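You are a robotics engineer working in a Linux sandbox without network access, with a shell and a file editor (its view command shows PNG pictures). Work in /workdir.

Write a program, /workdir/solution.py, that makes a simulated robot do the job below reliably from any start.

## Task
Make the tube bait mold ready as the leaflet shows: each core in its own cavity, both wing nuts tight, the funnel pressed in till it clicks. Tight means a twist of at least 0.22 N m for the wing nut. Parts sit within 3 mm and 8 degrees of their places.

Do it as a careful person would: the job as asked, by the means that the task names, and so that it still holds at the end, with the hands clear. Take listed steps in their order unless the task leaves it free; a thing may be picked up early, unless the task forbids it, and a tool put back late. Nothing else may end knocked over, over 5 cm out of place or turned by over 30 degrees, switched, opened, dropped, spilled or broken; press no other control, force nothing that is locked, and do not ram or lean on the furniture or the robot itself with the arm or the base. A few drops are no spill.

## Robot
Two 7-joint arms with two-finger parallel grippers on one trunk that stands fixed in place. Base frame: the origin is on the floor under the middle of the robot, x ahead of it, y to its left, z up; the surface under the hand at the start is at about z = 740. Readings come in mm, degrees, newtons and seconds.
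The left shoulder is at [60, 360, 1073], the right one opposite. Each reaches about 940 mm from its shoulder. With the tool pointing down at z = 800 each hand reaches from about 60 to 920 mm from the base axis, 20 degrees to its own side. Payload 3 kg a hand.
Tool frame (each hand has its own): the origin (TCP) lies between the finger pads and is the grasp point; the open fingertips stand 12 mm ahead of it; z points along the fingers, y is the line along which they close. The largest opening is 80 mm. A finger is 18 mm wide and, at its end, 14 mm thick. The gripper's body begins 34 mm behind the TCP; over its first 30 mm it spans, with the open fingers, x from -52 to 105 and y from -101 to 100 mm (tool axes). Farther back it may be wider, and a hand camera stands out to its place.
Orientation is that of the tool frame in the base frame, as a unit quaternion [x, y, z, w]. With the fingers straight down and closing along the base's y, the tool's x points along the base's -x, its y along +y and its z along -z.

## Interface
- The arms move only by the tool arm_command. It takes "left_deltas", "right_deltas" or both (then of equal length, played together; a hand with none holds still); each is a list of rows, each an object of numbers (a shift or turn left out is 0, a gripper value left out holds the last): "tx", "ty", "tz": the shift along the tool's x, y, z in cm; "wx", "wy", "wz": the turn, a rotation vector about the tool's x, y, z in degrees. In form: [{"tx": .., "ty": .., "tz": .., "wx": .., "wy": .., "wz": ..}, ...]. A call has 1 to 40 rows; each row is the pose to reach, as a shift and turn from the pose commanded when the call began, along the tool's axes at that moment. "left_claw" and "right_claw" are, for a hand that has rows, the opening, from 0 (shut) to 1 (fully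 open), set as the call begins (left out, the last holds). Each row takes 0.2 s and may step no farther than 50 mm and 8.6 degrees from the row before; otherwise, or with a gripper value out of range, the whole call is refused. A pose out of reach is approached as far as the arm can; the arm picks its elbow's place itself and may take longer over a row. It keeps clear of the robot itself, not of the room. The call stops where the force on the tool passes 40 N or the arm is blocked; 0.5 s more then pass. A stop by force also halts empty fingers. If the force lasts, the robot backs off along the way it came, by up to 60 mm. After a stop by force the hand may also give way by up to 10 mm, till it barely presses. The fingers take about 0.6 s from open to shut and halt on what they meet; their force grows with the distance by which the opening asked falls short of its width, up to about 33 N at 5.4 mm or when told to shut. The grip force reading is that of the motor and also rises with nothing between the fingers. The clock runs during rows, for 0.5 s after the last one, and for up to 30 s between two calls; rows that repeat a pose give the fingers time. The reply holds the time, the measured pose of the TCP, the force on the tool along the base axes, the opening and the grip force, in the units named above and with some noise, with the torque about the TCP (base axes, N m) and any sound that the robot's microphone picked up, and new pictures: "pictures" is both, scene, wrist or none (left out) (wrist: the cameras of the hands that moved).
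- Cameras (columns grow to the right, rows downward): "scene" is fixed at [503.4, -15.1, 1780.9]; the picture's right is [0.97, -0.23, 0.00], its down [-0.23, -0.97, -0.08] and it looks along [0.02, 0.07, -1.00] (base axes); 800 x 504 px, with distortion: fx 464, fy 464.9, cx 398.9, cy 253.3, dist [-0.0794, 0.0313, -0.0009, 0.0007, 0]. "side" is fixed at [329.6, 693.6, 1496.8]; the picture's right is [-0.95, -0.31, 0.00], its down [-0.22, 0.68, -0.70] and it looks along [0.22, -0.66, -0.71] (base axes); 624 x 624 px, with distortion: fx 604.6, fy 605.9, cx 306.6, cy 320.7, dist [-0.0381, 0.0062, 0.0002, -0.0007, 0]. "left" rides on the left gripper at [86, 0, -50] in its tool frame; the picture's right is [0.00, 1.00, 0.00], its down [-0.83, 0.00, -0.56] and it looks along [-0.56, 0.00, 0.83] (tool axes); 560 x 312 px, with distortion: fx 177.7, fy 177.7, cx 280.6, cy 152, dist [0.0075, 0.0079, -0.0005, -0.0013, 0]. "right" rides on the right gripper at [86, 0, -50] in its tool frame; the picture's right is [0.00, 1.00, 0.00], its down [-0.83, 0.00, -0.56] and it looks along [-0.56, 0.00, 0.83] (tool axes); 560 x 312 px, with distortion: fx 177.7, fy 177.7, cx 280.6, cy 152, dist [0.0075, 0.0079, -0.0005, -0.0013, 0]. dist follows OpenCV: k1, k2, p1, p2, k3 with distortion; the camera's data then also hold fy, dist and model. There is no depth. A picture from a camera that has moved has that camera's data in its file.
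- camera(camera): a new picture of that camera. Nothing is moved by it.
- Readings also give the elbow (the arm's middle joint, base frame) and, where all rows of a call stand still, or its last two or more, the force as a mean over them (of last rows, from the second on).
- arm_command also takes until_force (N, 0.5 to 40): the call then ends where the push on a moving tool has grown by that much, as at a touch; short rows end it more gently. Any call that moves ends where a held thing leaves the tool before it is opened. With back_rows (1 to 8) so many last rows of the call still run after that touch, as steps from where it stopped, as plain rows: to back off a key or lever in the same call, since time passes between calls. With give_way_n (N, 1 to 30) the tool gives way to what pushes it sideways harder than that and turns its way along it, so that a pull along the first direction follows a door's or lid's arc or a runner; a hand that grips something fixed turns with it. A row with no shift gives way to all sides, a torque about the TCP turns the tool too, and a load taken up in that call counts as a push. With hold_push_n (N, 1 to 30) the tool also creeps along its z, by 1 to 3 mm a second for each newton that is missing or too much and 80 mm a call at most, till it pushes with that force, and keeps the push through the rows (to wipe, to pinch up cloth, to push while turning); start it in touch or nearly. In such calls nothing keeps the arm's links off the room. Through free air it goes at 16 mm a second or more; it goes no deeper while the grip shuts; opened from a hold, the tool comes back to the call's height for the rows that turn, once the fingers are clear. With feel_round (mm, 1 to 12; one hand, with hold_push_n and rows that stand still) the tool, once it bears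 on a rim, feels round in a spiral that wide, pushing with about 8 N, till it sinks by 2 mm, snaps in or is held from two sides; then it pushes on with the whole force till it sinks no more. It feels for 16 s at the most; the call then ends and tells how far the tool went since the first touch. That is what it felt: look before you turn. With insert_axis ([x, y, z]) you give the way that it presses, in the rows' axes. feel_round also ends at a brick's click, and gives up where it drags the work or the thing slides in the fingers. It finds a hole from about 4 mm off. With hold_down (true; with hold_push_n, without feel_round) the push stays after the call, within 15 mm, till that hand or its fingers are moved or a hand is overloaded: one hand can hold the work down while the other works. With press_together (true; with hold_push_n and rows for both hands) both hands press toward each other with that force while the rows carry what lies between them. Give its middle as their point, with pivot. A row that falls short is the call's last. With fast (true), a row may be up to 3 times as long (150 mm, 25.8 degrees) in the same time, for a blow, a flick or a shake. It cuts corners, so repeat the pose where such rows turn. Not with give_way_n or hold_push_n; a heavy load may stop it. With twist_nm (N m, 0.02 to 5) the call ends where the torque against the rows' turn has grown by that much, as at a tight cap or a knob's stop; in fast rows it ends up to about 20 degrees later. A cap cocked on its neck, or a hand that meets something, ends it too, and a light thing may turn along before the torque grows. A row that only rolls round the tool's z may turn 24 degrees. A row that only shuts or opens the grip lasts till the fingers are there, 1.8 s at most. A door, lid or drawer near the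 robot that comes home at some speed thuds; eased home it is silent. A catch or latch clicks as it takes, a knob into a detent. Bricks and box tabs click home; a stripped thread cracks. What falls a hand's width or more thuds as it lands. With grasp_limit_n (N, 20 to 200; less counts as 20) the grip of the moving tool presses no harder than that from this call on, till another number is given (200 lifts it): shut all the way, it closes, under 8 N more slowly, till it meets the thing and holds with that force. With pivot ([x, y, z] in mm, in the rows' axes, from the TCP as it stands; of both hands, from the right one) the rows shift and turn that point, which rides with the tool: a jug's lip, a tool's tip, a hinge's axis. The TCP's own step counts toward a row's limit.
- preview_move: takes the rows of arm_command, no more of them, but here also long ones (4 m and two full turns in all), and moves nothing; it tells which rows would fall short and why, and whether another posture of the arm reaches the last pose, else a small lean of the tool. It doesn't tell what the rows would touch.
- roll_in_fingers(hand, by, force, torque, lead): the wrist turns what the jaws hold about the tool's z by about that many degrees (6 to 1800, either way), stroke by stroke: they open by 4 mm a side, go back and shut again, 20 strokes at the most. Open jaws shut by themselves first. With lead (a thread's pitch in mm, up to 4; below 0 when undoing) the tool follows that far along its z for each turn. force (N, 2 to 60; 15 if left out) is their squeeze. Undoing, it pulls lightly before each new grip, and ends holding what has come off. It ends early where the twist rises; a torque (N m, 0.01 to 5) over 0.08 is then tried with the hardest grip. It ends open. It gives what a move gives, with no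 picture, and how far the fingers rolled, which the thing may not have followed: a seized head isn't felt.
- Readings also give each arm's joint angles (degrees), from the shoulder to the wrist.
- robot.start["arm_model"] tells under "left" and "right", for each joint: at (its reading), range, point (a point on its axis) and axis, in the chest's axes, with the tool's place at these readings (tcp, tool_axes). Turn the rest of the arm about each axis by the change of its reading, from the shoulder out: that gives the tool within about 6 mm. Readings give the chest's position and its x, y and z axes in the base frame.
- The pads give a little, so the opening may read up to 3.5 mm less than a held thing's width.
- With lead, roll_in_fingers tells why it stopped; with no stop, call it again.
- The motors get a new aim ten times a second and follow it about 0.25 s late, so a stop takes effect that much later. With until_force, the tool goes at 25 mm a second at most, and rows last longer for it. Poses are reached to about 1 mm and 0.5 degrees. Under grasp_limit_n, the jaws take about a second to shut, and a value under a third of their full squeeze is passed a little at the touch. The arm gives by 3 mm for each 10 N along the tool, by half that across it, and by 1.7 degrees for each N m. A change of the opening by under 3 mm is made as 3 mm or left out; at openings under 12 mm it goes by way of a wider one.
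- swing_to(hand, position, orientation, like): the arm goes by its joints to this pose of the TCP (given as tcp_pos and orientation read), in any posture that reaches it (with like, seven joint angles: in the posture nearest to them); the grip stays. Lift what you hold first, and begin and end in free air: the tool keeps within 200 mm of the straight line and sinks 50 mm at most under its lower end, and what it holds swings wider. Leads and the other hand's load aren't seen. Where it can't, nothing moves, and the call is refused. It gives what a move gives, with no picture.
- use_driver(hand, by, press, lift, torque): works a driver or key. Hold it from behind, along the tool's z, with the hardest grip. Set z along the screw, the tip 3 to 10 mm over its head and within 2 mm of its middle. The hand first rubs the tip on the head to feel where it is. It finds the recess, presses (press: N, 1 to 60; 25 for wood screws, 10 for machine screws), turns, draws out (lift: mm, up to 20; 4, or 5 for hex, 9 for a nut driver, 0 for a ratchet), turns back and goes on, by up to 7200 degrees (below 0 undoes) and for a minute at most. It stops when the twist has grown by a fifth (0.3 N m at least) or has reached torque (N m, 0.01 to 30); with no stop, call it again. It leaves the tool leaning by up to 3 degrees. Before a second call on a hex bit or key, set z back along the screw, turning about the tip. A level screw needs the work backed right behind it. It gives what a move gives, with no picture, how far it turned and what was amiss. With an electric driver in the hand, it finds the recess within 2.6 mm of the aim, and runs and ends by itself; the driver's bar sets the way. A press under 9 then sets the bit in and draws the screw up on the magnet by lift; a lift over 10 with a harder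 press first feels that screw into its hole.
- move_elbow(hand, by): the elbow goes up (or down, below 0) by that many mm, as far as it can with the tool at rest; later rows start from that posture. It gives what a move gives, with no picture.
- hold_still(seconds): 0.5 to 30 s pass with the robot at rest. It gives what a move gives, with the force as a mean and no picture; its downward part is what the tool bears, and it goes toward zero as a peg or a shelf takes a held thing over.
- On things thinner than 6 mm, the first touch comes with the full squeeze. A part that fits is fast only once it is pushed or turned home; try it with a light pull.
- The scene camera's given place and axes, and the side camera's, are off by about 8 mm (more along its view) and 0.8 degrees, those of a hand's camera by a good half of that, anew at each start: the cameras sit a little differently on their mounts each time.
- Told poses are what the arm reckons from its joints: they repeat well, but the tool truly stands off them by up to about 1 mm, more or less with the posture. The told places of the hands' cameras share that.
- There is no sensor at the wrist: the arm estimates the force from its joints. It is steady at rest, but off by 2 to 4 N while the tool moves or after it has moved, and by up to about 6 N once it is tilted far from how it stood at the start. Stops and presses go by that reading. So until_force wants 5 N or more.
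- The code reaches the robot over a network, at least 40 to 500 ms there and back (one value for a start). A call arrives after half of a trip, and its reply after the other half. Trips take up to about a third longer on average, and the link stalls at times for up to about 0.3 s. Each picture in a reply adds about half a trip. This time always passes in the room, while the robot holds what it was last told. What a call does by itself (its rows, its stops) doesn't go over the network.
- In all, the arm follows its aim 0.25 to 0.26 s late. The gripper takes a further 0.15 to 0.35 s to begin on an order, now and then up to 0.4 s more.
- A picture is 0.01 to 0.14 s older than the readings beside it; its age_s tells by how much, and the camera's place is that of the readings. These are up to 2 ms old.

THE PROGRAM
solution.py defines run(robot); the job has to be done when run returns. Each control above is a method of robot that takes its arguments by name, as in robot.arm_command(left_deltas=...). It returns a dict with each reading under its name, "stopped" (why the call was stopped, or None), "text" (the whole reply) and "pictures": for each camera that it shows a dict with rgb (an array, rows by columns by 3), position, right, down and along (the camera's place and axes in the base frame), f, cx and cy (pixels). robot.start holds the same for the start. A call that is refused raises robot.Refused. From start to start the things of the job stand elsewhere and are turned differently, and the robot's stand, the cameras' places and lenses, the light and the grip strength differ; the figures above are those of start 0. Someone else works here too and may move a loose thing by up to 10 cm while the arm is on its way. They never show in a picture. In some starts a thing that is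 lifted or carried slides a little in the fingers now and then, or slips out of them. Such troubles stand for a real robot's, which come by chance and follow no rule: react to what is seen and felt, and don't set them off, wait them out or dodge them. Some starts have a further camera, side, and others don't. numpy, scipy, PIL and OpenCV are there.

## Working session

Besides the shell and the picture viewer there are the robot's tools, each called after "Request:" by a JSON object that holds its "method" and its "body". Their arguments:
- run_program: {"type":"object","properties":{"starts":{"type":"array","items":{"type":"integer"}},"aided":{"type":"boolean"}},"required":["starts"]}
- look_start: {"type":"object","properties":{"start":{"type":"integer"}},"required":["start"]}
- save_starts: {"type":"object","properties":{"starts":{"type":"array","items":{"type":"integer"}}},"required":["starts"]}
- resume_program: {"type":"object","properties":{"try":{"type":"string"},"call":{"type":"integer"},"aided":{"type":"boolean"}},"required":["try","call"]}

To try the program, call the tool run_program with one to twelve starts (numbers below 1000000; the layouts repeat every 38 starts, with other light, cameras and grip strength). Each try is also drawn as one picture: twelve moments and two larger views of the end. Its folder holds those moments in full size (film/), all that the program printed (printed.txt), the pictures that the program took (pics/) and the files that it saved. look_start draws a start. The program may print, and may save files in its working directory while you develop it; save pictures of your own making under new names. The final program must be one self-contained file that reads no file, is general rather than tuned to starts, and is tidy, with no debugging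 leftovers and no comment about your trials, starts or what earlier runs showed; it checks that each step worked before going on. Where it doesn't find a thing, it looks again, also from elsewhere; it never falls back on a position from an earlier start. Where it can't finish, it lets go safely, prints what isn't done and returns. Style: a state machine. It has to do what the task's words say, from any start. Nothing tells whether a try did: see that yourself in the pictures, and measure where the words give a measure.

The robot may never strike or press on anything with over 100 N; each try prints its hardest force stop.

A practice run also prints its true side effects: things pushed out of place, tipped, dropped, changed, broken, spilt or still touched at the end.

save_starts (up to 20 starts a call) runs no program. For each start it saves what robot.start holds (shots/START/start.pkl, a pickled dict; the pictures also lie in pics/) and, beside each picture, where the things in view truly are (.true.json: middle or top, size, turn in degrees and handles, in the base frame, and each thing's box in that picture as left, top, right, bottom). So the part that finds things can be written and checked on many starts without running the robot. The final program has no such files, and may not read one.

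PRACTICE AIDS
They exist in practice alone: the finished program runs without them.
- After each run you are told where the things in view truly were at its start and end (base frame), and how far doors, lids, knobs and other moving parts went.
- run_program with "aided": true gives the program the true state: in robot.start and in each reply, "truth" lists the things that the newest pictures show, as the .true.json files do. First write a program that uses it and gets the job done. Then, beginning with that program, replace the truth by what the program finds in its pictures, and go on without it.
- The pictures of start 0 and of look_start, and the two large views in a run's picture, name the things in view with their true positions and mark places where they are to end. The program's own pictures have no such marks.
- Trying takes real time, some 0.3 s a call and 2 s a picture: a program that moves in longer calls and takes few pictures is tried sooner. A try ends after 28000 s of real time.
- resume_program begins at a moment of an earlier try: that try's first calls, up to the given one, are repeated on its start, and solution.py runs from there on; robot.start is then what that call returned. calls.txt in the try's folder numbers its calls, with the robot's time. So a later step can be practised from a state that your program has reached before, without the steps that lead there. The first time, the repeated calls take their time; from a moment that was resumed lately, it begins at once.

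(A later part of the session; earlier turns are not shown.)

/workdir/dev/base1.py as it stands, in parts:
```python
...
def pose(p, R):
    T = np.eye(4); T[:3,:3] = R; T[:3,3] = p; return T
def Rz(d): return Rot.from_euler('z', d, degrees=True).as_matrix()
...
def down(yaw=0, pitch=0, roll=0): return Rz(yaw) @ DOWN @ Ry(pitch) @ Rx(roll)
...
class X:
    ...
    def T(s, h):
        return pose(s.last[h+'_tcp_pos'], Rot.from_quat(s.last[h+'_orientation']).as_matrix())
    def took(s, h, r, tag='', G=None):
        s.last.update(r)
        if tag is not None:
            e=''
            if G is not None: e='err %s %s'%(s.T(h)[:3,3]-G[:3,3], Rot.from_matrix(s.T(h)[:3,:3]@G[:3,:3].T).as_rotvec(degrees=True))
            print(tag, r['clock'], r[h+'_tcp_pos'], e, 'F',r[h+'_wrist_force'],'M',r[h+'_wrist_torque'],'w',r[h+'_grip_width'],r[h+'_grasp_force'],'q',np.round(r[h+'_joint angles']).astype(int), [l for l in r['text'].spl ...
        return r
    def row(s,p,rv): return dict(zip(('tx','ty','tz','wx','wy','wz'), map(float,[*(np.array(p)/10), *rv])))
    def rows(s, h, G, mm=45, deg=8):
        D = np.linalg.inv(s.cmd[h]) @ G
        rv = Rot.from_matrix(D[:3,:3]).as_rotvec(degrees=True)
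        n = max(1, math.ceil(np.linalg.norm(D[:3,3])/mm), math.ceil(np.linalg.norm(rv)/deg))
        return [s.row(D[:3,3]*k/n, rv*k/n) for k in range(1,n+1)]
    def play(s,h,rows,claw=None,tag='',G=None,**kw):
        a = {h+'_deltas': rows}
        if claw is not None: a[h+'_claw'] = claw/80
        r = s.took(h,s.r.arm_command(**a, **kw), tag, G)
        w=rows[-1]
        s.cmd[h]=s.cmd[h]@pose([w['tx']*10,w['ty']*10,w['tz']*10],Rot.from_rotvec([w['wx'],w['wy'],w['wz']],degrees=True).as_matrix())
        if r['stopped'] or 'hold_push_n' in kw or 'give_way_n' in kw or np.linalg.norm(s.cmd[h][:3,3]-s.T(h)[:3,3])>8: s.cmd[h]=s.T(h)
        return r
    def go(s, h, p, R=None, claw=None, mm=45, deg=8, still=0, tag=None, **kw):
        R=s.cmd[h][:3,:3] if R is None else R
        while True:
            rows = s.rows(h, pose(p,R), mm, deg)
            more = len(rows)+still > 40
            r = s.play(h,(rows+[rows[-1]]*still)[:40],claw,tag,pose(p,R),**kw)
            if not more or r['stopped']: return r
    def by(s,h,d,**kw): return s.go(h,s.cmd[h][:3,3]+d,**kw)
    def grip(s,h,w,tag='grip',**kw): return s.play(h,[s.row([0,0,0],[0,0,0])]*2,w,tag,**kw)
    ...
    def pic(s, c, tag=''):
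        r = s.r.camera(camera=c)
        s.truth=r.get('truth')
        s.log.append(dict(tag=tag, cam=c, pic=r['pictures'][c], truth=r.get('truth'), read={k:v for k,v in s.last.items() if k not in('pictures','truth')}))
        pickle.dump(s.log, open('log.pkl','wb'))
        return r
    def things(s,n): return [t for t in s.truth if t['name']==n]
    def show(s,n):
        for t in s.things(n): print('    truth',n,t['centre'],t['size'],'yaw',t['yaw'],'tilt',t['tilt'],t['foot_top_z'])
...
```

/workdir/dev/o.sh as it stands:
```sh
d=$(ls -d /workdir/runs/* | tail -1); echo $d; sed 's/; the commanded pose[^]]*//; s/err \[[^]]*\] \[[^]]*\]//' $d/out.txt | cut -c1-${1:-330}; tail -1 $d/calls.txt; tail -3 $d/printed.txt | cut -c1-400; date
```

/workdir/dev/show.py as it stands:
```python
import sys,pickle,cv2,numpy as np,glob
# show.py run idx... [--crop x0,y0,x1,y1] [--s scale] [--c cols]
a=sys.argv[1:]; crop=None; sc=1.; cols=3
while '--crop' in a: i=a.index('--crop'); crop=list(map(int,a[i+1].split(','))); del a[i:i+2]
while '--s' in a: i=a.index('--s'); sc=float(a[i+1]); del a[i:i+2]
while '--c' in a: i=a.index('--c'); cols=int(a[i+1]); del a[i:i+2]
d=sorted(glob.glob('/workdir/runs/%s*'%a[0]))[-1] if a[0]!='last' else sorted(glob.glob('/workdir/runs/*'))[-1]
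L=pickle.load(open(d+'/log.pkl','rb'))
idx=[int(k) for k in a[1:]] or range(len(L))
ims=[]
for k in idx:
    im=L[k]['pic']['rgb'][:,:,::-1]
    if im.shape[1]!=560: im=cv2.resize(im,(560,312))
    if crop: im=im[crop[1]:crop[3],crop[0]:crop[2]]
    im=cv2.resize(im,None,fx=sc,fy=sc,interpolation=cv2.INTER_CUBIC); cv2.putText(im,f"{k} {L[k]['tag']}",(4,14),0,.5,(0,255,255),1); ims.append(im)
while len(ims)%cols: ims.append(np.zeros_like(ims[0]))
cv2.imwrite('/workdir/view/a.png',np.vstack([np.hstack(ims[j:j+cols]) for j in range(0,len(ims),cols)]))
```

```bash
cd /workdir; sh dev/o.sh 360 | sed 's/ q \[[^]]*\]//'; python3 dev/show.py last --crop 180,130,380,312 --s 1.4 --c 6
```

```text
/workdir/runs/013_start0
at 337.1 [408.6, 129.0, 755.9]  F [1.6, -0.3, 1.2] M [-0.02, 0.33, -0.01] w 44.7 0.0 
grip 339.4 [408.7, 128.8, 756.1]  F [1.2, -0.5, 0.7] M [0.03, 0.3, -0.02] w 25.0 32.7 
lifted 341.3 [407.9, 128.7, 846.2]  F [1.1, 0.4, -1.7] M [-0.08, 0.24, -0.23] w 25.0 32.7 
    truth sprue funnel [403.0, 118.0, 841.0] [26.0, 26.0, 34.0] yaw -115.0 tilt 73 [823.0, 858.0]
put 346.3 [481.4, -200.2, 757.1]  F [0.4, -1.0, 0.1] M [0.09, 0.17, 0.26] w 25.0 33.4 
grip 347.8 [481.4, -200.3, 757.0]  F [0.3, -0.9, 0.4] M [0.08, 0.16, 0.26] w 45.0 0.1 
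    truth sprue funnel [482.0, -212.0, 751.0] [26.0, 26.0, 34.0] yaw -87.0 tilt 73 [733.0, 768.0]
tilted 350.9 [481.2, -200.3, 815.6]  F [0.6, 0.9, -2.3] M [-0.27, 0.13, -0.1] w 45.0 0.0 
    truth sprue funnel [482.0, -212.0, 751.0] [26.0, 26.0, 34.0] yaw -87.0 tilt 73 [733.0, 768.0]
at 355.6 [481.1, -200.3, 756.2]  F [1.2, 0.3, -1.5] M [-0.1, 0.18, 0.02] w 45.0 0.2 
grip 357.4 [481.2, -200.2, 756.3]  F [1.3, 0.6, -1.4] M [-0.11, 0.2, 0.02] w 25.3 33.1 
lifted 359.5 [480.9, -200.5, 856.5]  F [0.2, 0.9, -2.5] M [-0.25, 0.07, -0.09] w 25.3 33.0 
    truth sprue funnel [482.0, -213.0, 851.0] [26.0, 26.0, 34.0] yaw -87.0 tilt 73 [833.0, 869.0]
turned 364.2 [604.4, 129.9, 869.9]  F [-0.6, -0.7, 0.7] M [-0.13, -0.28, 0.1] w 0.0 26.4 
    truth sprue funnel [534.0, -217.0, 757.0] [26.0, 26.0, 34.0] yaw 151.0 tilt 180 [740.0, 774.0]
hover 365.8 [604.2, 129.1, 821.9]  F [-0.8, -0.5, 0.2] M [-0.09, -0.04, -0.04] w 0.0 25.5 
    truth sprue funnel [534.0, -217.0, 757.0] [26.0, 26.0, 34.0] yaw 151.0 tilt 180 [740.0, 774.0]
down 371.8 [632.3, 278.3, 802.2]  F [0.1, 0.6, 0.5] M [-0.25, -0.03, 0.15] w 0.0 25.6 ['right hand out of reach, approached as far as the arm can: row 15 (row 15: the arm is stretched; short by 3.0 mm and 0.0 degrees)']
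    truth sprue funnel [534.0, -217.0, 757.0] [26.0, 26.0, 34.0] yaw 151.0 tilt 180 [740.0, 774.0]
feel 384.8 [630.9, 277.1, 794.4]  F [0.1, 0.3, 0.1] M [-0.09, -0.11, 0.0] w 0.0 25.3 ['right hand out of reach, approached as far as the arm can: row 2 (row 2: the arm is stretched; short by 0.0 mm and 0.0 degrees)']
    truth sprue funnel [534.0, -217.0, 757.0] [26.0, 26.0, 34.0] yaw 151.0 tilt 180 [740.0, 774.0]
grip 386.9 [630.9, 277.0, 794.4]  F [0.1, 0.2, 0.0] M [-0.08, -0.11, 0.0] w 44.9 0.0 
    truth sprue funnel [534.0, -217.0, 757.0] [26.0, 26.0, 34.0] yaw 151.0 tilt 180 [740.0, 774.0]
press 400.4 [605.7, 131.2, 805.4]  F [0.4, 0.9, 1.7] M [-0.12, 0.0, 0.08] w 0.0 18.9 
    truth sprue funnel [534.0, -217.0, 757.0] [26.0, 26.0, 34.0] yaw 151.0 tilt 180 [740.0, 774.0]
press 401.6 [605.7, 131.2, 805.5]  F [0.6, 1.0, 1.7] M [-0.13, 0.03, 0.08] w 0.0 19.1 
    truth sprue funnel [534.0, -217.0, 757.0] [26.0, 26.0, 34.0] yaw 151.0 tilt 180 [740.0, 774.0]
press 402.8 [605.8, 131.2, 805.5]  F [0.5, 1.0, 1.9] M [-0.12, 0.01, 0.07] w 0.0 18.7 
    truth sprue funnel [534.0, -217.0, 757.0] [26.0, 26.0, 34.0] yaw 151.0 tilt 180 [740.0, 774.0]
press 404.0 [605.8, 131.2, 805.5]  F [0.0, 0.9, 1.6] M [-0.12, -0.03, 0.07] w 0.0 19.7 
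    truth sprue funnel [534.0, -217.0, 757.0] [26.0, 26.0, 34.0] yaw 151.0 tilt 180 [740.0, 774.0]
206 404.2 s camera
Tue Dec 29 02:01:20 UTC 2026
```

View /workdir/view/a.png

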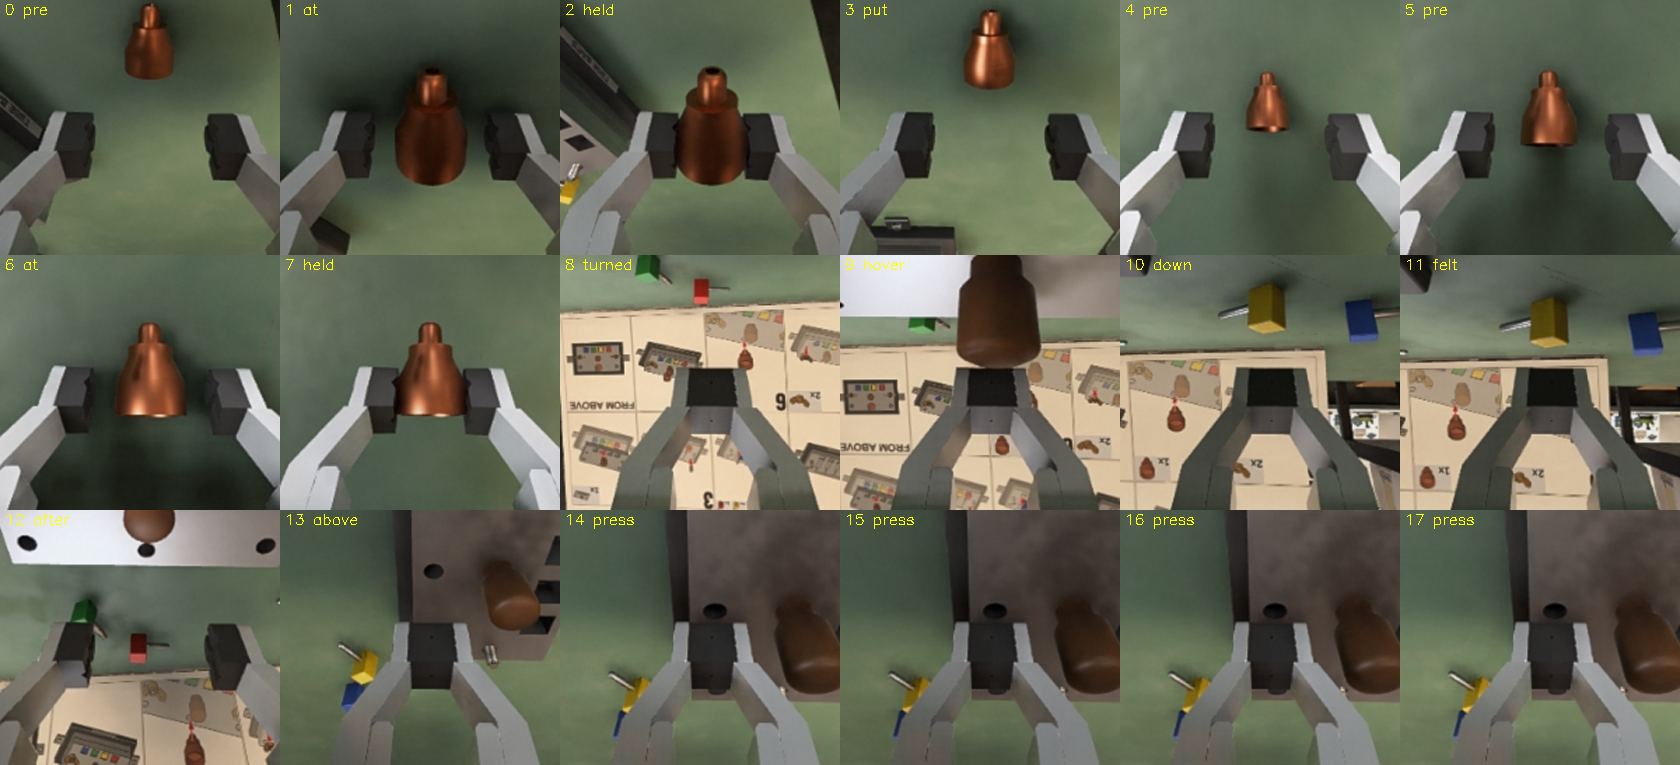

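```bash
cd /workdir; sed -n '180,187p' runs/013_start0/calls.txt | tr '\n' ';'; cat dev/base1.py - > solution.py <<'E'
def run(robot):
    x = X(robot); h='right'
    m=np.array([570,130.,0])
    p=m+[34,0,0]
    x.go(h,[520,-50,880],down(45,0),mm=20,deg=4,tag='half'); x.go(h,p+[0,0,870],down(0,-28),mm=20,deg=4,tag='turned'); x.pic(h,'turned'); x.show('sprue funnel')
    if x.last[h+'_grip_width']<5: return
    x.go(h,p+[0,0,822],still=1,tag='hover'); x.pic(h,'hover'); x.show('sprue funnel')
    t=x.things('sprue funnel')[0]
    x.by(h,[p[0]-t['centre'][0],p[1]-t['centre'][1],0],still=1)
    x.by(h,[0,0,-22],mm=1.5,until_force=6,tag='down'); x.pic(h,'down'); x.show('sprue funnel')
    ax=x.T(h)[:3,:3].T@[0,0,-1]
    x.play(h,[x.row([0,0,0],[0,0,0])]*2,hold_push_n=10,feel_round=3,insert_axis=list(map(float,ax)),tag='feel'); x.pic(h,'felt'); x.show('sprue funnel')
    x.grip(h,45); x.by(h,[0,0,50]); x.go(h,p+[0,0,850],down(0,0)); x.pic(h,'after'); x.show('sprue funnel')
    x.go(h,p+[0,0,832],down(90,0),claw=0,still=3); x.pic(h,'above')
    for f in (8,15,25,35):
        x.go(h,p+[0,0,805],mm=1,until_force=f,tag='press'); x.pic(h,'press'); x.show('sprue funnel')
E
```

```text
180 357.4 s arm_command;181 359.5 s arm_command;182 359.7 s camera;183 361.3 s arm_command;184 364.2 s arm_command;185 364.4 s camera;186 365.8 s arm_command;187 366.0 s camera;
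```

Request:
{"method": "resume_program", "body": {"try": "013_start0", "call": 182, "aided": true}}

```text
start 0: the program ran to its end; ended at 368 s after 3 calls; force stops 0; side effects: none; picture: runs/014_start0/film.png
truly, at the start (base frame, mm): mold core middle [747.0, 138.0, 751.0], turned -3.0 degrees; mold core middle [671.0, 266.0, 751.0], turned -146.0 degrees; mold core middle [715.0, 84.0, 751.0], turned -67.0 degrees; mold core middle [676.0, 356.0, 751.0], turned 18.0 degrees; dowel pin middle [579.0, -48.0, 753.0], turned -130.0 degrees; dowel pin middle [356.0, -71.0, 753.0], turned -152.0 degrees; upper mold half middle [489.0, -163.0, 763.0], turned -174.0 degrees; wing nut middle [753.0, -128.0, 748.0], turned -39.0 degrees; wing nut middle [505.0, -6.0, 748.0], turned -158.0 degrees; sprue funnel middle [403.0, 118.0, 751.0], turned -116.0 degrees; pin rack middle [665.0, -130.0, 748.0], turned -90.0 degrees
truly, at the end (base frame, mm): mold core middle [747.0, 138.0, 751.0], turned -3.0 degrees; mold core middle [671.0, 266.0, 751.0], turned -146.0 degrees; mold core middle [715.0, 84.0, 751.0], turned -67.0 degrees; mold core middle [676.0, 356.0, 751.0], turned 18.0 degrees; dowel pin middle [579.0, -48.0, 753.0], turned -130.0 degrees; dowel pin middle [356.0, -71.0, 753.0], turned -152.0 degrees; upper mold half middle [570.0, 131.0, 791.0], turned -90.0 degrees; wing nut middle [753.0, -128.0, 748.0], turned -39.0 degrees; wing nut middle [564.0, 62.0, 795.0], turned 137.0 degrees; sprue funnel middle [480.0, -213.0, 757.0], turned -78.0 degrees; mold leaflet middle [902.0, 141.0, 873.0], turned -83.0 degrees; pin rack middle [665.0, -130.0, 748.0], turned -90.0 degrees
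```

```bash
cd /workdir; sh dev/o.sh 360 | sed 's/ q \[[^]]*\]//'; python3 dev/show.py last --crop 180,130,380,312 --s 1.4 --c 5
```

```text
/workdir/runs/014_start0
half 363.6 [520.1, -49.9, 880.9]  F [0.1, -1.4, -1.1] M [0.16, 0.07, -0.15] w 0.0 25.7 
turned 367.4 [604.2, 130.1, 870.8]  F [-1.6, -0.3, 0.0] M [-0.24, -0.26, -0.03] w 0.0 25.8 
    truth sprue funnel [480.0, -213.0, 757.0] [26.0, 26.0, 34.0] yaw -78.0 tilt 0 [740.0, 774.0]
185 367.6 s camera
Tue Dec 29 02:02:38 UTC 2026
```

```bash
cd /workdir; cat dev/base1.py - > solution.py <<'E'
def run(robot):
    x = X(robot); h='right'
    m=np.array([570,130.,0])
    p=m+[34,0,0]
    x.go(h,[480,-213,880],down(0),claw=45); x.go(h,[480,-213,810]); x.pic(h,'pre'); x.show('sprue funnel')
    x.go(h,[480,-213,772],mm=10); x.pic(h,'at'); x.grip(h,0); x.by(h,[0,0,90],mm=15,tag='lifted'); x.pic(h,'held'); x.show('sprue funnel')
    x.go(h,p+[0,0,860],down(0),tag='over'); x.pic(h,'over'); x.show('sprue funnel')
    if x.last[h+'_grip_width']<5: return
    x.go(h,p+[0,0,822],still=1,tag='hover'); x.pic(h,'hover'); x.show('sprue funnel')
    x.by(h,[0,0,-22],mm=1.5,until_force=6,tag='down'); x.pic(h,'down'); x.show('sprue funnel')
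    x.grip(h,45); x.by(h,[0,0,50]); x.go(h,p+[0,0,850],down(0,0)); x.pic(h,'after'); x.show('sprue funnel')
    x.go(h,p+[0,0,835],down(90,0),claw=0,still=3); x.pic(h,'above')
    for f in (8,8,15,25,35):
        x.go(h,p+[0,0,805],mm=1,until_force=f,tag='press'); x.pic(h,'press'); x.show('sprue funnel')
E
```

```text
(no output)
```

Request:
{"method": "resume_program", "body": {"try": "014_start0", "call": 185, "aided": true}}

```text
start 0: the program ran to its end; ended at 411 s after 30 calls; force stops 0; side effects: tube funnel is still touched; picture: runs/015_start0/film.png
truly, at the start (base frame, mm): mold core middle [747.0, 138.0, 751.0], turned -3.0 degrees; mold core middle [671.0, 266.0, 751.0], turned -146.0 degrees; mold core middle [715.0, 84.0, 751.0], turned -67.0 degrees; mold core middle [676.0, 356.0, 751.0], turned 18.0 degrees; dowel pin middle [579.0, -48.0, 753.0], turned -130.0 degrees; dowel pin middle [356.0, -71.0, 753.0], turned -152.0 degrees; upper mold half middle [489.0, -163.0, 763.0], turned -174.0 degrees; wing nut middle [753.0, -128.0, 748.0], turned -39.0 degrees; wing nut middle [505.0, -6.0, 748.0], turned -158.0 degrees; sprue funnel middle [403.0, 118.0, 751.0], turned -116.0 degrees; pin rack middle [665.0, -130.0, 748.0], turned -90.0 degrees
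truly, at the end (base frame, mm): mold core middle [747.0, 138.0, 751.0], turned -3.0 degrees; mold core middle [671.0, 266.0, 751.0], turned -146.0 degrees; mold core middle [715.0, 84.0, 751.0], turned -67.0 degrees; mold core middle [676.0, 356.0, 751.0], turned 18.0 degrees; dowel pin middle [579.0, -48.0, 753.0], turned -130.0 degrees; upper mold half middle [570.0, 131.0, 791.0], turned -90.0 degrees; wing nut middle [753.0, -128.0, 748.0], turned -39.0 degrees; wing nut middle [564.0, 62.0, 795.0], turned 137.0 degrees; sprue funnel middle [604.0, 131.0, 791.0], turned -76.0 degrees; pin rack middle [665.0, -130.0, 748.0], turned -90.0 degrees; mold leaflet middle [902.0, 141.0, 873.0], turned -83.0 degrees
```

```bash
cd /workdir; sh dev/o.sh 360 | sed 's/ q \[[^]]*\]//'; python3 dev/show.py last --crop 180,130,380,312 --s 1.4 --c 5
```

```text
/workdir/runs/015_start0
    truth sprue funnel [480.0, -213.0, 757.0] [26.0, 26.0, 34.0] yaw -78.0 tilt 0 [740.0, 774.0]
grip 374.9 [479.2, -213.1, 772.3]  F [2.0, -0.6, 0.8] M [0.04, 0.28, 0.08] w 24.8 33.4 
lifted 376.8 [479.4, -213.4, 861.8]  F [0.6, 0.1, -2.0] M [0.04, 0.12, -0.07] w 24.8 33.1 
    truth sprue funnel [480.0, -213.0, 847.0] [26.0, 26.0, 34.0] yaw -78.0 tilt 0 [830.0, 864.0]
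over 379.6 [603.3, 130.2, 860.2]  F [-0.2, -2.0, -0.8] M [0.19, 0.18, 0.02] w 24.8 32.8 
    truth sprue funnel [603.0, 130.0, 845.0] [26.0, 26.0, 34.0] yaw -78.0 tilt 0 [828.0, 862.0]
hover 381.0 [603.6, 129.7, 822.0]  F [-0.5, 0.0, -1.0] M [0.0, -0.02, 0.06] w 24.8 33.1 
    truth sprue funnel [604.0, 130.0, 805.0] [26.0, 26.0, 34.0] yaw -76.0 tilt 0 [788.0, 822.0]
down 384.1 [603.5, 129.7, 809.6]  F [-0.6, 0.2, 0.3] M [-0.03, -0.04, -0.02] w 24.8 33.1 ["stopped in row 11 (right hand): the force on the tool changed by as much as was asked]
    truth sprue funnel [604.0, 130.0, 792.0] [26.0, 26.0, 34.0] yaw -76.0 tilt 0 [775.0, 809.0]
grip 385.9 [603.5, 129.7, 809.6]  F [-0.4, -0.1, 0.4] M [-0.04, -0.04, -0.02] w 44.7 0.0 
    truth sprue funnel [604.0, 130.0, 792.0] [26.0, 26.0, 34.0] yaw -76.0 tilt 0 [775.0, 809.0]
press 396.7 [604.2, 130.7, 821.2]  F [-0.3, -0.5, 1.3] M [0.04, -0.06, 0.04] w 0.0 24.3 ["stopped in row 18 (right hand): the force on the tool changed by as much as was asked]
    truth sprue funnel [604.0, 131.0, 792.0] [26.0, 26.0, 34.0] yaw -76.0 tilt 0 [775.0, 809.0]
press 399.0 [604.1, 130.6, 821.2]  F [-0.5, -0.6, 1.0] M [0.09, -0.06, 0.04] w 0.0 24.3 ["stopped in row 6 (right hand): the force on the tool changed by as much as was asked]
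    truth sprue funnel [604.0, 130.0, 792.0] [26.0, 26.0, 34.0] yaw -76.0 tilt 0 [775.0, 809.0]
press 402.2 [604.2, 130.7, 821.2]  F [0.2, 0.0, 1.2] M [0.07, 0.06, -0.17] w 0.0 24.3 ["stopped in row 11 (right hand): the force on the tool changed by as much as was asked]
    truth sprue funnel [604.0, 131.0, 792.0] [26.0, 26.0, 34.0] yaw -76.0 tilt 0 [775.0, 809.0]
press 406.6 [604.1, 130.8, 820.1]  F [0.2, -1.5, 2.1] M [0.09, 0.21, -0.06] w 0.0 24.3 ['heard: snap', "stopped in row 17 (right hand): the force on the tool changed by as much as was asked]
    truth sprue funnel [604.0, 131.0, 791.0] [26.0, 26.0, 34.0] yaw -76.0 tilt 0 [774.0, 808.0]
press 410.8 [604.2, 130.9, 819.9]  F [-9.6, -10.3, 28.8] M [-0.08, 0.43, -0.03] w 0.0 24.1 
    truth sprue funnel [604.0, 131.0, 791.0] [26.0, 26.0, 34.0] yaw -76.0 tilt 0 [774.0, 808.0]
215 411.0 s camera
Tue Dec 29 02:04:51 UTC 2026
```

```bash
cd /workdir
cat dev/base1.py - > solution.py <<'E'
def run(robot):
    x = X(robot); log=[]
    def keep(r,tag,cams):
        for c in cams:
            p=dict(r['pictures'][c]); p['rgb']=cv2.imencode('.png',p['rgb'])[1]
            log.append(dict(tag=tag,cam=c,pic=p,truth=r.get('truth'),read={k:v for k,v in x.last.items() if k not in('pictures','truth','arm_model')}))
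    def both(L,R,tag):
        a=x.rows('left',L); b=x.rows('right',R); n=max(len(a),len(b))+1
        a+=[a[-1]]*(n-len(a)); b+=[b[-1]]*(n-len(b))
        r=x.took('left',robot.arm_command(left_deltas=a,right_deltas=b,pictures='wrist' if tag else 'none')); x.cmd={'left':L,'right':R}
        if tag: keep(r,tag,('left','right'))
        return r
    seen=list(robot.start['truth'])
    for xx,yl,yr in((670,380,-120),(670,120,-380),(480,120,-380),(480,380,-120)):
        r=both(pose([xx,yl,965],down(0,20)),pose([xx,yr,965],down(0,20)),'survey')
        seen+=[t for t in r['truth'] if not any(s['name']==t['name'] and np.hypot(*(np.array(s['centre'])-t['centre'])[:2])<5 for s in seen)]
    park={'left':pose([420,480,1020],down(0)),'right':pose([420,-480,1020],down(0))}
    both(park['left'],park['right'],'park')
    keep(robot.camera(camera='scene'),'scene',['scene'])
    rack=[t for t in seen if t['name']=='pin rack']
    if rack:
        m=np.array(rack[0]['centre'][:2])+[-95,260]
        for h,sy in(('left',360),('right',-360)):
            S=np.array([60,sy])
            def near(p,lim=760):
                d=np.linalg.norm(p-S); return S+(p-S)*min(1,lim/d)
            x.go(h,[*near(m),900],down(0))
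            for yaw,pitch,off,z in((0,15,25,845),(75,0,25,835),(-75,0,25,835),(0,0,0,830)):
                p=near(m+Rz(yaw)[:2,0]*off,780-3.6*pitch)
                keep(x.go(h,[*p,z],down(yaw,pitch),still=1,pictures='wrist',tag='cal'),'cal',[h])
            for t in seen:
                c=np.array(t['centre'][:2])
                if t['name'] in('pin rack','mold leaflet') or (c[1]>0)!=(sy>0): continue
                for dy in(-30,30):
                    yaw=math.degrees(math.atan2(*(c-S)[::-1]))*.5+dy
                    p=near(c-Rz(yaw)[:2,0]*5); p[0]=min(p[0],m[0]+100)
                    keep(x.go(h,[*p,835],down(yaw),still=1,pictures='wrist',tag='look'),'look '+t['name'],[h])
            x.by(h,[0,0,60]); x.go(h,park[h][:3,3],down(0))
    pickle.dump(dict(log=log,seen=seen),open('data.pkl','wb'))
E
```

```text
(no output)
```

Request:
{"method": "run_program", "body": {"starts": [1,3,9,20], "aided": true}}

```text
start 1: the program ran to its end; ended at 99 s after 40 calls; force stops 0; side effects: none; picture: runs/016_start1/film.png
truly, at the start (base frame, mm): mold core middle [586.0, 87.0, 751.0], turned 17.0 degrees; mold core middle [627.0, 248.0, 751.0], turned -25.0 degrees; mold core middle [639.0, 95.0, 751.0], turned -22.0 degrees; mold core middle [564.0, 229.0, 751.0], turned -22.0 degrees; dowel pin middle [850.0, -351.0, 753.0], turned -157.0 degrees; dowel pin middle [736.0, -286.0, 753.0], turned -58.0 degrees; upper mold half middle [605.0, -317.0, 763.0], turned -70.0 degrees; wing nut middle [633.0, 5.0, 748.0], turned 35.0 degrees; wing nut middle [738.0, -443.0, 748.0], turned -149.0 degrees; sprue funnel middle [608.0, -57.0, 751.0], turned -15.0 degrees
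truly, at the end (base frame, mm): mold core middle [586.0, 87.0, 751.0], turned 17.0 degrees; mold core middle [627.0, 248.0, 751.0], turned -25.0 degrees; mold core middle [639.0, 95.0, 751.0], turned -22.0 degrees; mold core middle [564.0, 229.0, 751.0], turned -22.0 degrees; dowel pin middle [850.0, -351.0, 753.0], turned -157.0 degrees; dowel pin middle [736.0, -286.0, 753.0], turned -58.0 degrees; upper mold half middle [605.0, -317.0, 763.0], turned -70.0 degrees; wing nut middle [633.0, 5.0, 748.0], turned 35.0 degrees; wing nut middle [738.0, -443.0, 748.0], turned -149.0 degrees; sprue funnel middle [608.0, -57.0, 751.0], turned -15.0 degrees

start 3: the program ran to its end; ended at 99 s after 40 calls; force stops 0; side effects: none; picture: runs/016_start3/film.png
truly, at the start (base frame, mm): mold core middle [514.0, 57.0, 751.0], turned -7.0 degrees; mold core middle [636.0, 237.0, 751.0], turned 101.0 degrees; mold core middle [711.0, 154.0, 751.0], turned 23.0 degrees; mold core middle [490.0, -11.0, 751.0], turned -19.0 degrees; dowel pin middle [670.0, -212.0, 753.0], turned 124.0 degrees; dowel pin middle [481.0, -66.0, 753.0], turned 152.0 degrees; upper mold half middle [611.0, -352.0, 763.0], turned -92.0 degrees; wing nut middle [448.0, -311.0, 748.0], turned 178.0 degrees; wing nut middle [463.0, -494.0, 748.0], turned -178.0 degrees; sprue funnel middle [530.0, -422.0, 751.0], turned -8.0 degrees; pin rack middle [715.0, -330.0, 748.0], turned -90.0 degrees
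truly, at the end (base frame, mm): mold core middle [514.0, 57.0, 751.0], turned -7.0 degrees; mold core middle [636.0, 237.0, 751.0], turned 101.0 degrees; mold core middle [711.0, 154.0, 751.0], turned 23.0 degrees; mold core middle [490.0, -11.0, 751.0], turned -19.0 degrees; dowel pin middle [670.0, -212.0, 753.0], turned 124.0 degrees; dowel pin middle [481.0, -66.0, 753.0], turned 152.0 degrees; upper mold half middle [611.0, -352.0, 763.0], turned -92.0 degrees; wing nut middle [448.0, -311.0, 748.0], turned 178.0 degrees; wing nut middle [463.0, -494.0, 748.0], turned -178.0 degrees; sprue funnel middle [530.0, -422.0, 751.0], turned -8.0 degrees; pin rack middle [715.0, -330.0, 748.0], turned -90.0 degrees

start 9: the program ran to its end; ended at 112 s after 40 calls; force stops 0; side effects: none; picture: runs/016_start9/film.png
truly, at the start (base frame, mm): mold core middle [875.0, 313.0, 751.0], turned -89.0 degrees; mold core middle [777.0, 178.0, 751.0], turned -25.0 degrees; mold core middle [572.0, 189.0, 751.0], turned 63.0 degrees; mold core middle [697.0, 113.0, 751.0], turned -47.0 degrees; dowel pin middle [822.0, -222.0, 753.0], turned -56.0 degrees; dowel pin middle [884.0, -293.0, 753.0], turned -63.0 degrees; upper mold half middle [572.0, -134.0, 763.0], turned 68.0 degrees; wing nut middle [842.0, -149.0, 748.0], turned -62.0 degrees; wing nut middle [723.0, -226.0, 748.0], turned 3.0 degrees; sprue funnel middle [915.0, -360.0, 751.0], turned 21.0 degrees; pin rack middle [815.0, -330.0, 748.0], turned -90.0 degrees
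truly, at the end (base frame, mm): mold core middle [875.0, 313.0, 751.0], turned -89.0 degrees; mold core middle [777.0, 178.0, 751.0], turned -25.0 degrees; mold core middle [572.0, 189.0, 751.0], turned 63.0 degrees; mold core middle [697.0, 113.0, 751.0], turned -47.0 degrees; dowel pin middle [822.0, -222.0, 753.0], turned -56.0 degrees; dowel pin middle [884.0, -293.0, 753.0], turned -63.0 degrees; upper mold half middle [572.0, -134.0, 763.0], turned 68.0 degrees; wing nut middle [842.0, -149.0, 748.0], turned -62.0 degrees; wing nut middle [723.0, -226.0, 748.0], turned 3.0 degrees; sprue funnel middle [915.0, -360.0, 751.0], turned 21.0 degrees

start 20: the program ran to its end; ended at 105 s after 40 calls; force stops 0; side effects: none; picture: runs/016_start20/film.png
truly, at the start (base frame, mm): mold core middle [561.0, 185.0, 751.0], turned -47.0 degrees; mold core middle [543.0, -21.0, 751.0], turned -112.0 degrees; mold core middle [613.0, -168.0, 751.0], turned -145.0 degrees; mold core middle [852.0, 61.0, 751.0], turned -155.0 degrees; dowel pin middle [782.0, -227.0, 753.0], turned 73.0 degrees; dowel pin middle [527.0, -233.0, 753.0], turned 15.0 degrees; upper mold half middle [678.0, -377.0, 763.0], turned -119.0 degrees; wing nut middle [879.0, -27.0, 748.0], turned 130.0 degrees; wing nut middle [806.0, -456.0, 748.0], turned 158.0 degrees; sprue funnel middle [844.0, -125.0, 751.0], turned -133.0 degrees; pin rack middle [815.0, -330.0, 748.0], turned -90.0 degrees
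truly, at the end (base frame, mm): mold core middle [561.0, 185.0, 751.0], turned -47.0 degrees; mold core middle [543.0, -21.0, 751.0], turned -112.0 degrees; mold core middle [613.0, -168.0, 751.0], turned -145.0 degrees; mold core middle [852.0, 61.0, 751.0], turned -155.0 degrees; dowel pin middle [782.0, -227.0, 753.0], turned 73.0 degrees; dowel pin middle [527.0, -233.0, 753.0], turned 15.0 degrees; upper mold half middle [678.0, -377.0, 763.0], turned -119.0 degrees; wing nut middle [879.0, -27.0, 748.0], turned 130.0 degrees; wing nut middle [806.0, -456.0, 748.0], turned 158.0 degrees; sprue funnel middle [844.0, -125.0, 751.0], turned -133.0 degrees
```

```bash
cd /workdir; ls -la runs/*/data.pkl; grep -h "reach\|stopped" runs/01[6-9]*/out.txt | cut -c1-40,180-400
```

```text
-rw-r--r-- 1 agent agent 10453942 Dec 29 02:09 runs/016_start1/data.pkl
-rw-r--r-- 1 agent agent  8908710 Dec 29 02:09 runs/016_start20/data.pkl
-rw-r--r-- 1 agent agent 10135828 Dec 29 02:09 runs/016_start3/data.pkl
-rw-r--r-- 1 agent agent  9245716 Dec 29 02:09 runs/016_start9/data.pkl
```

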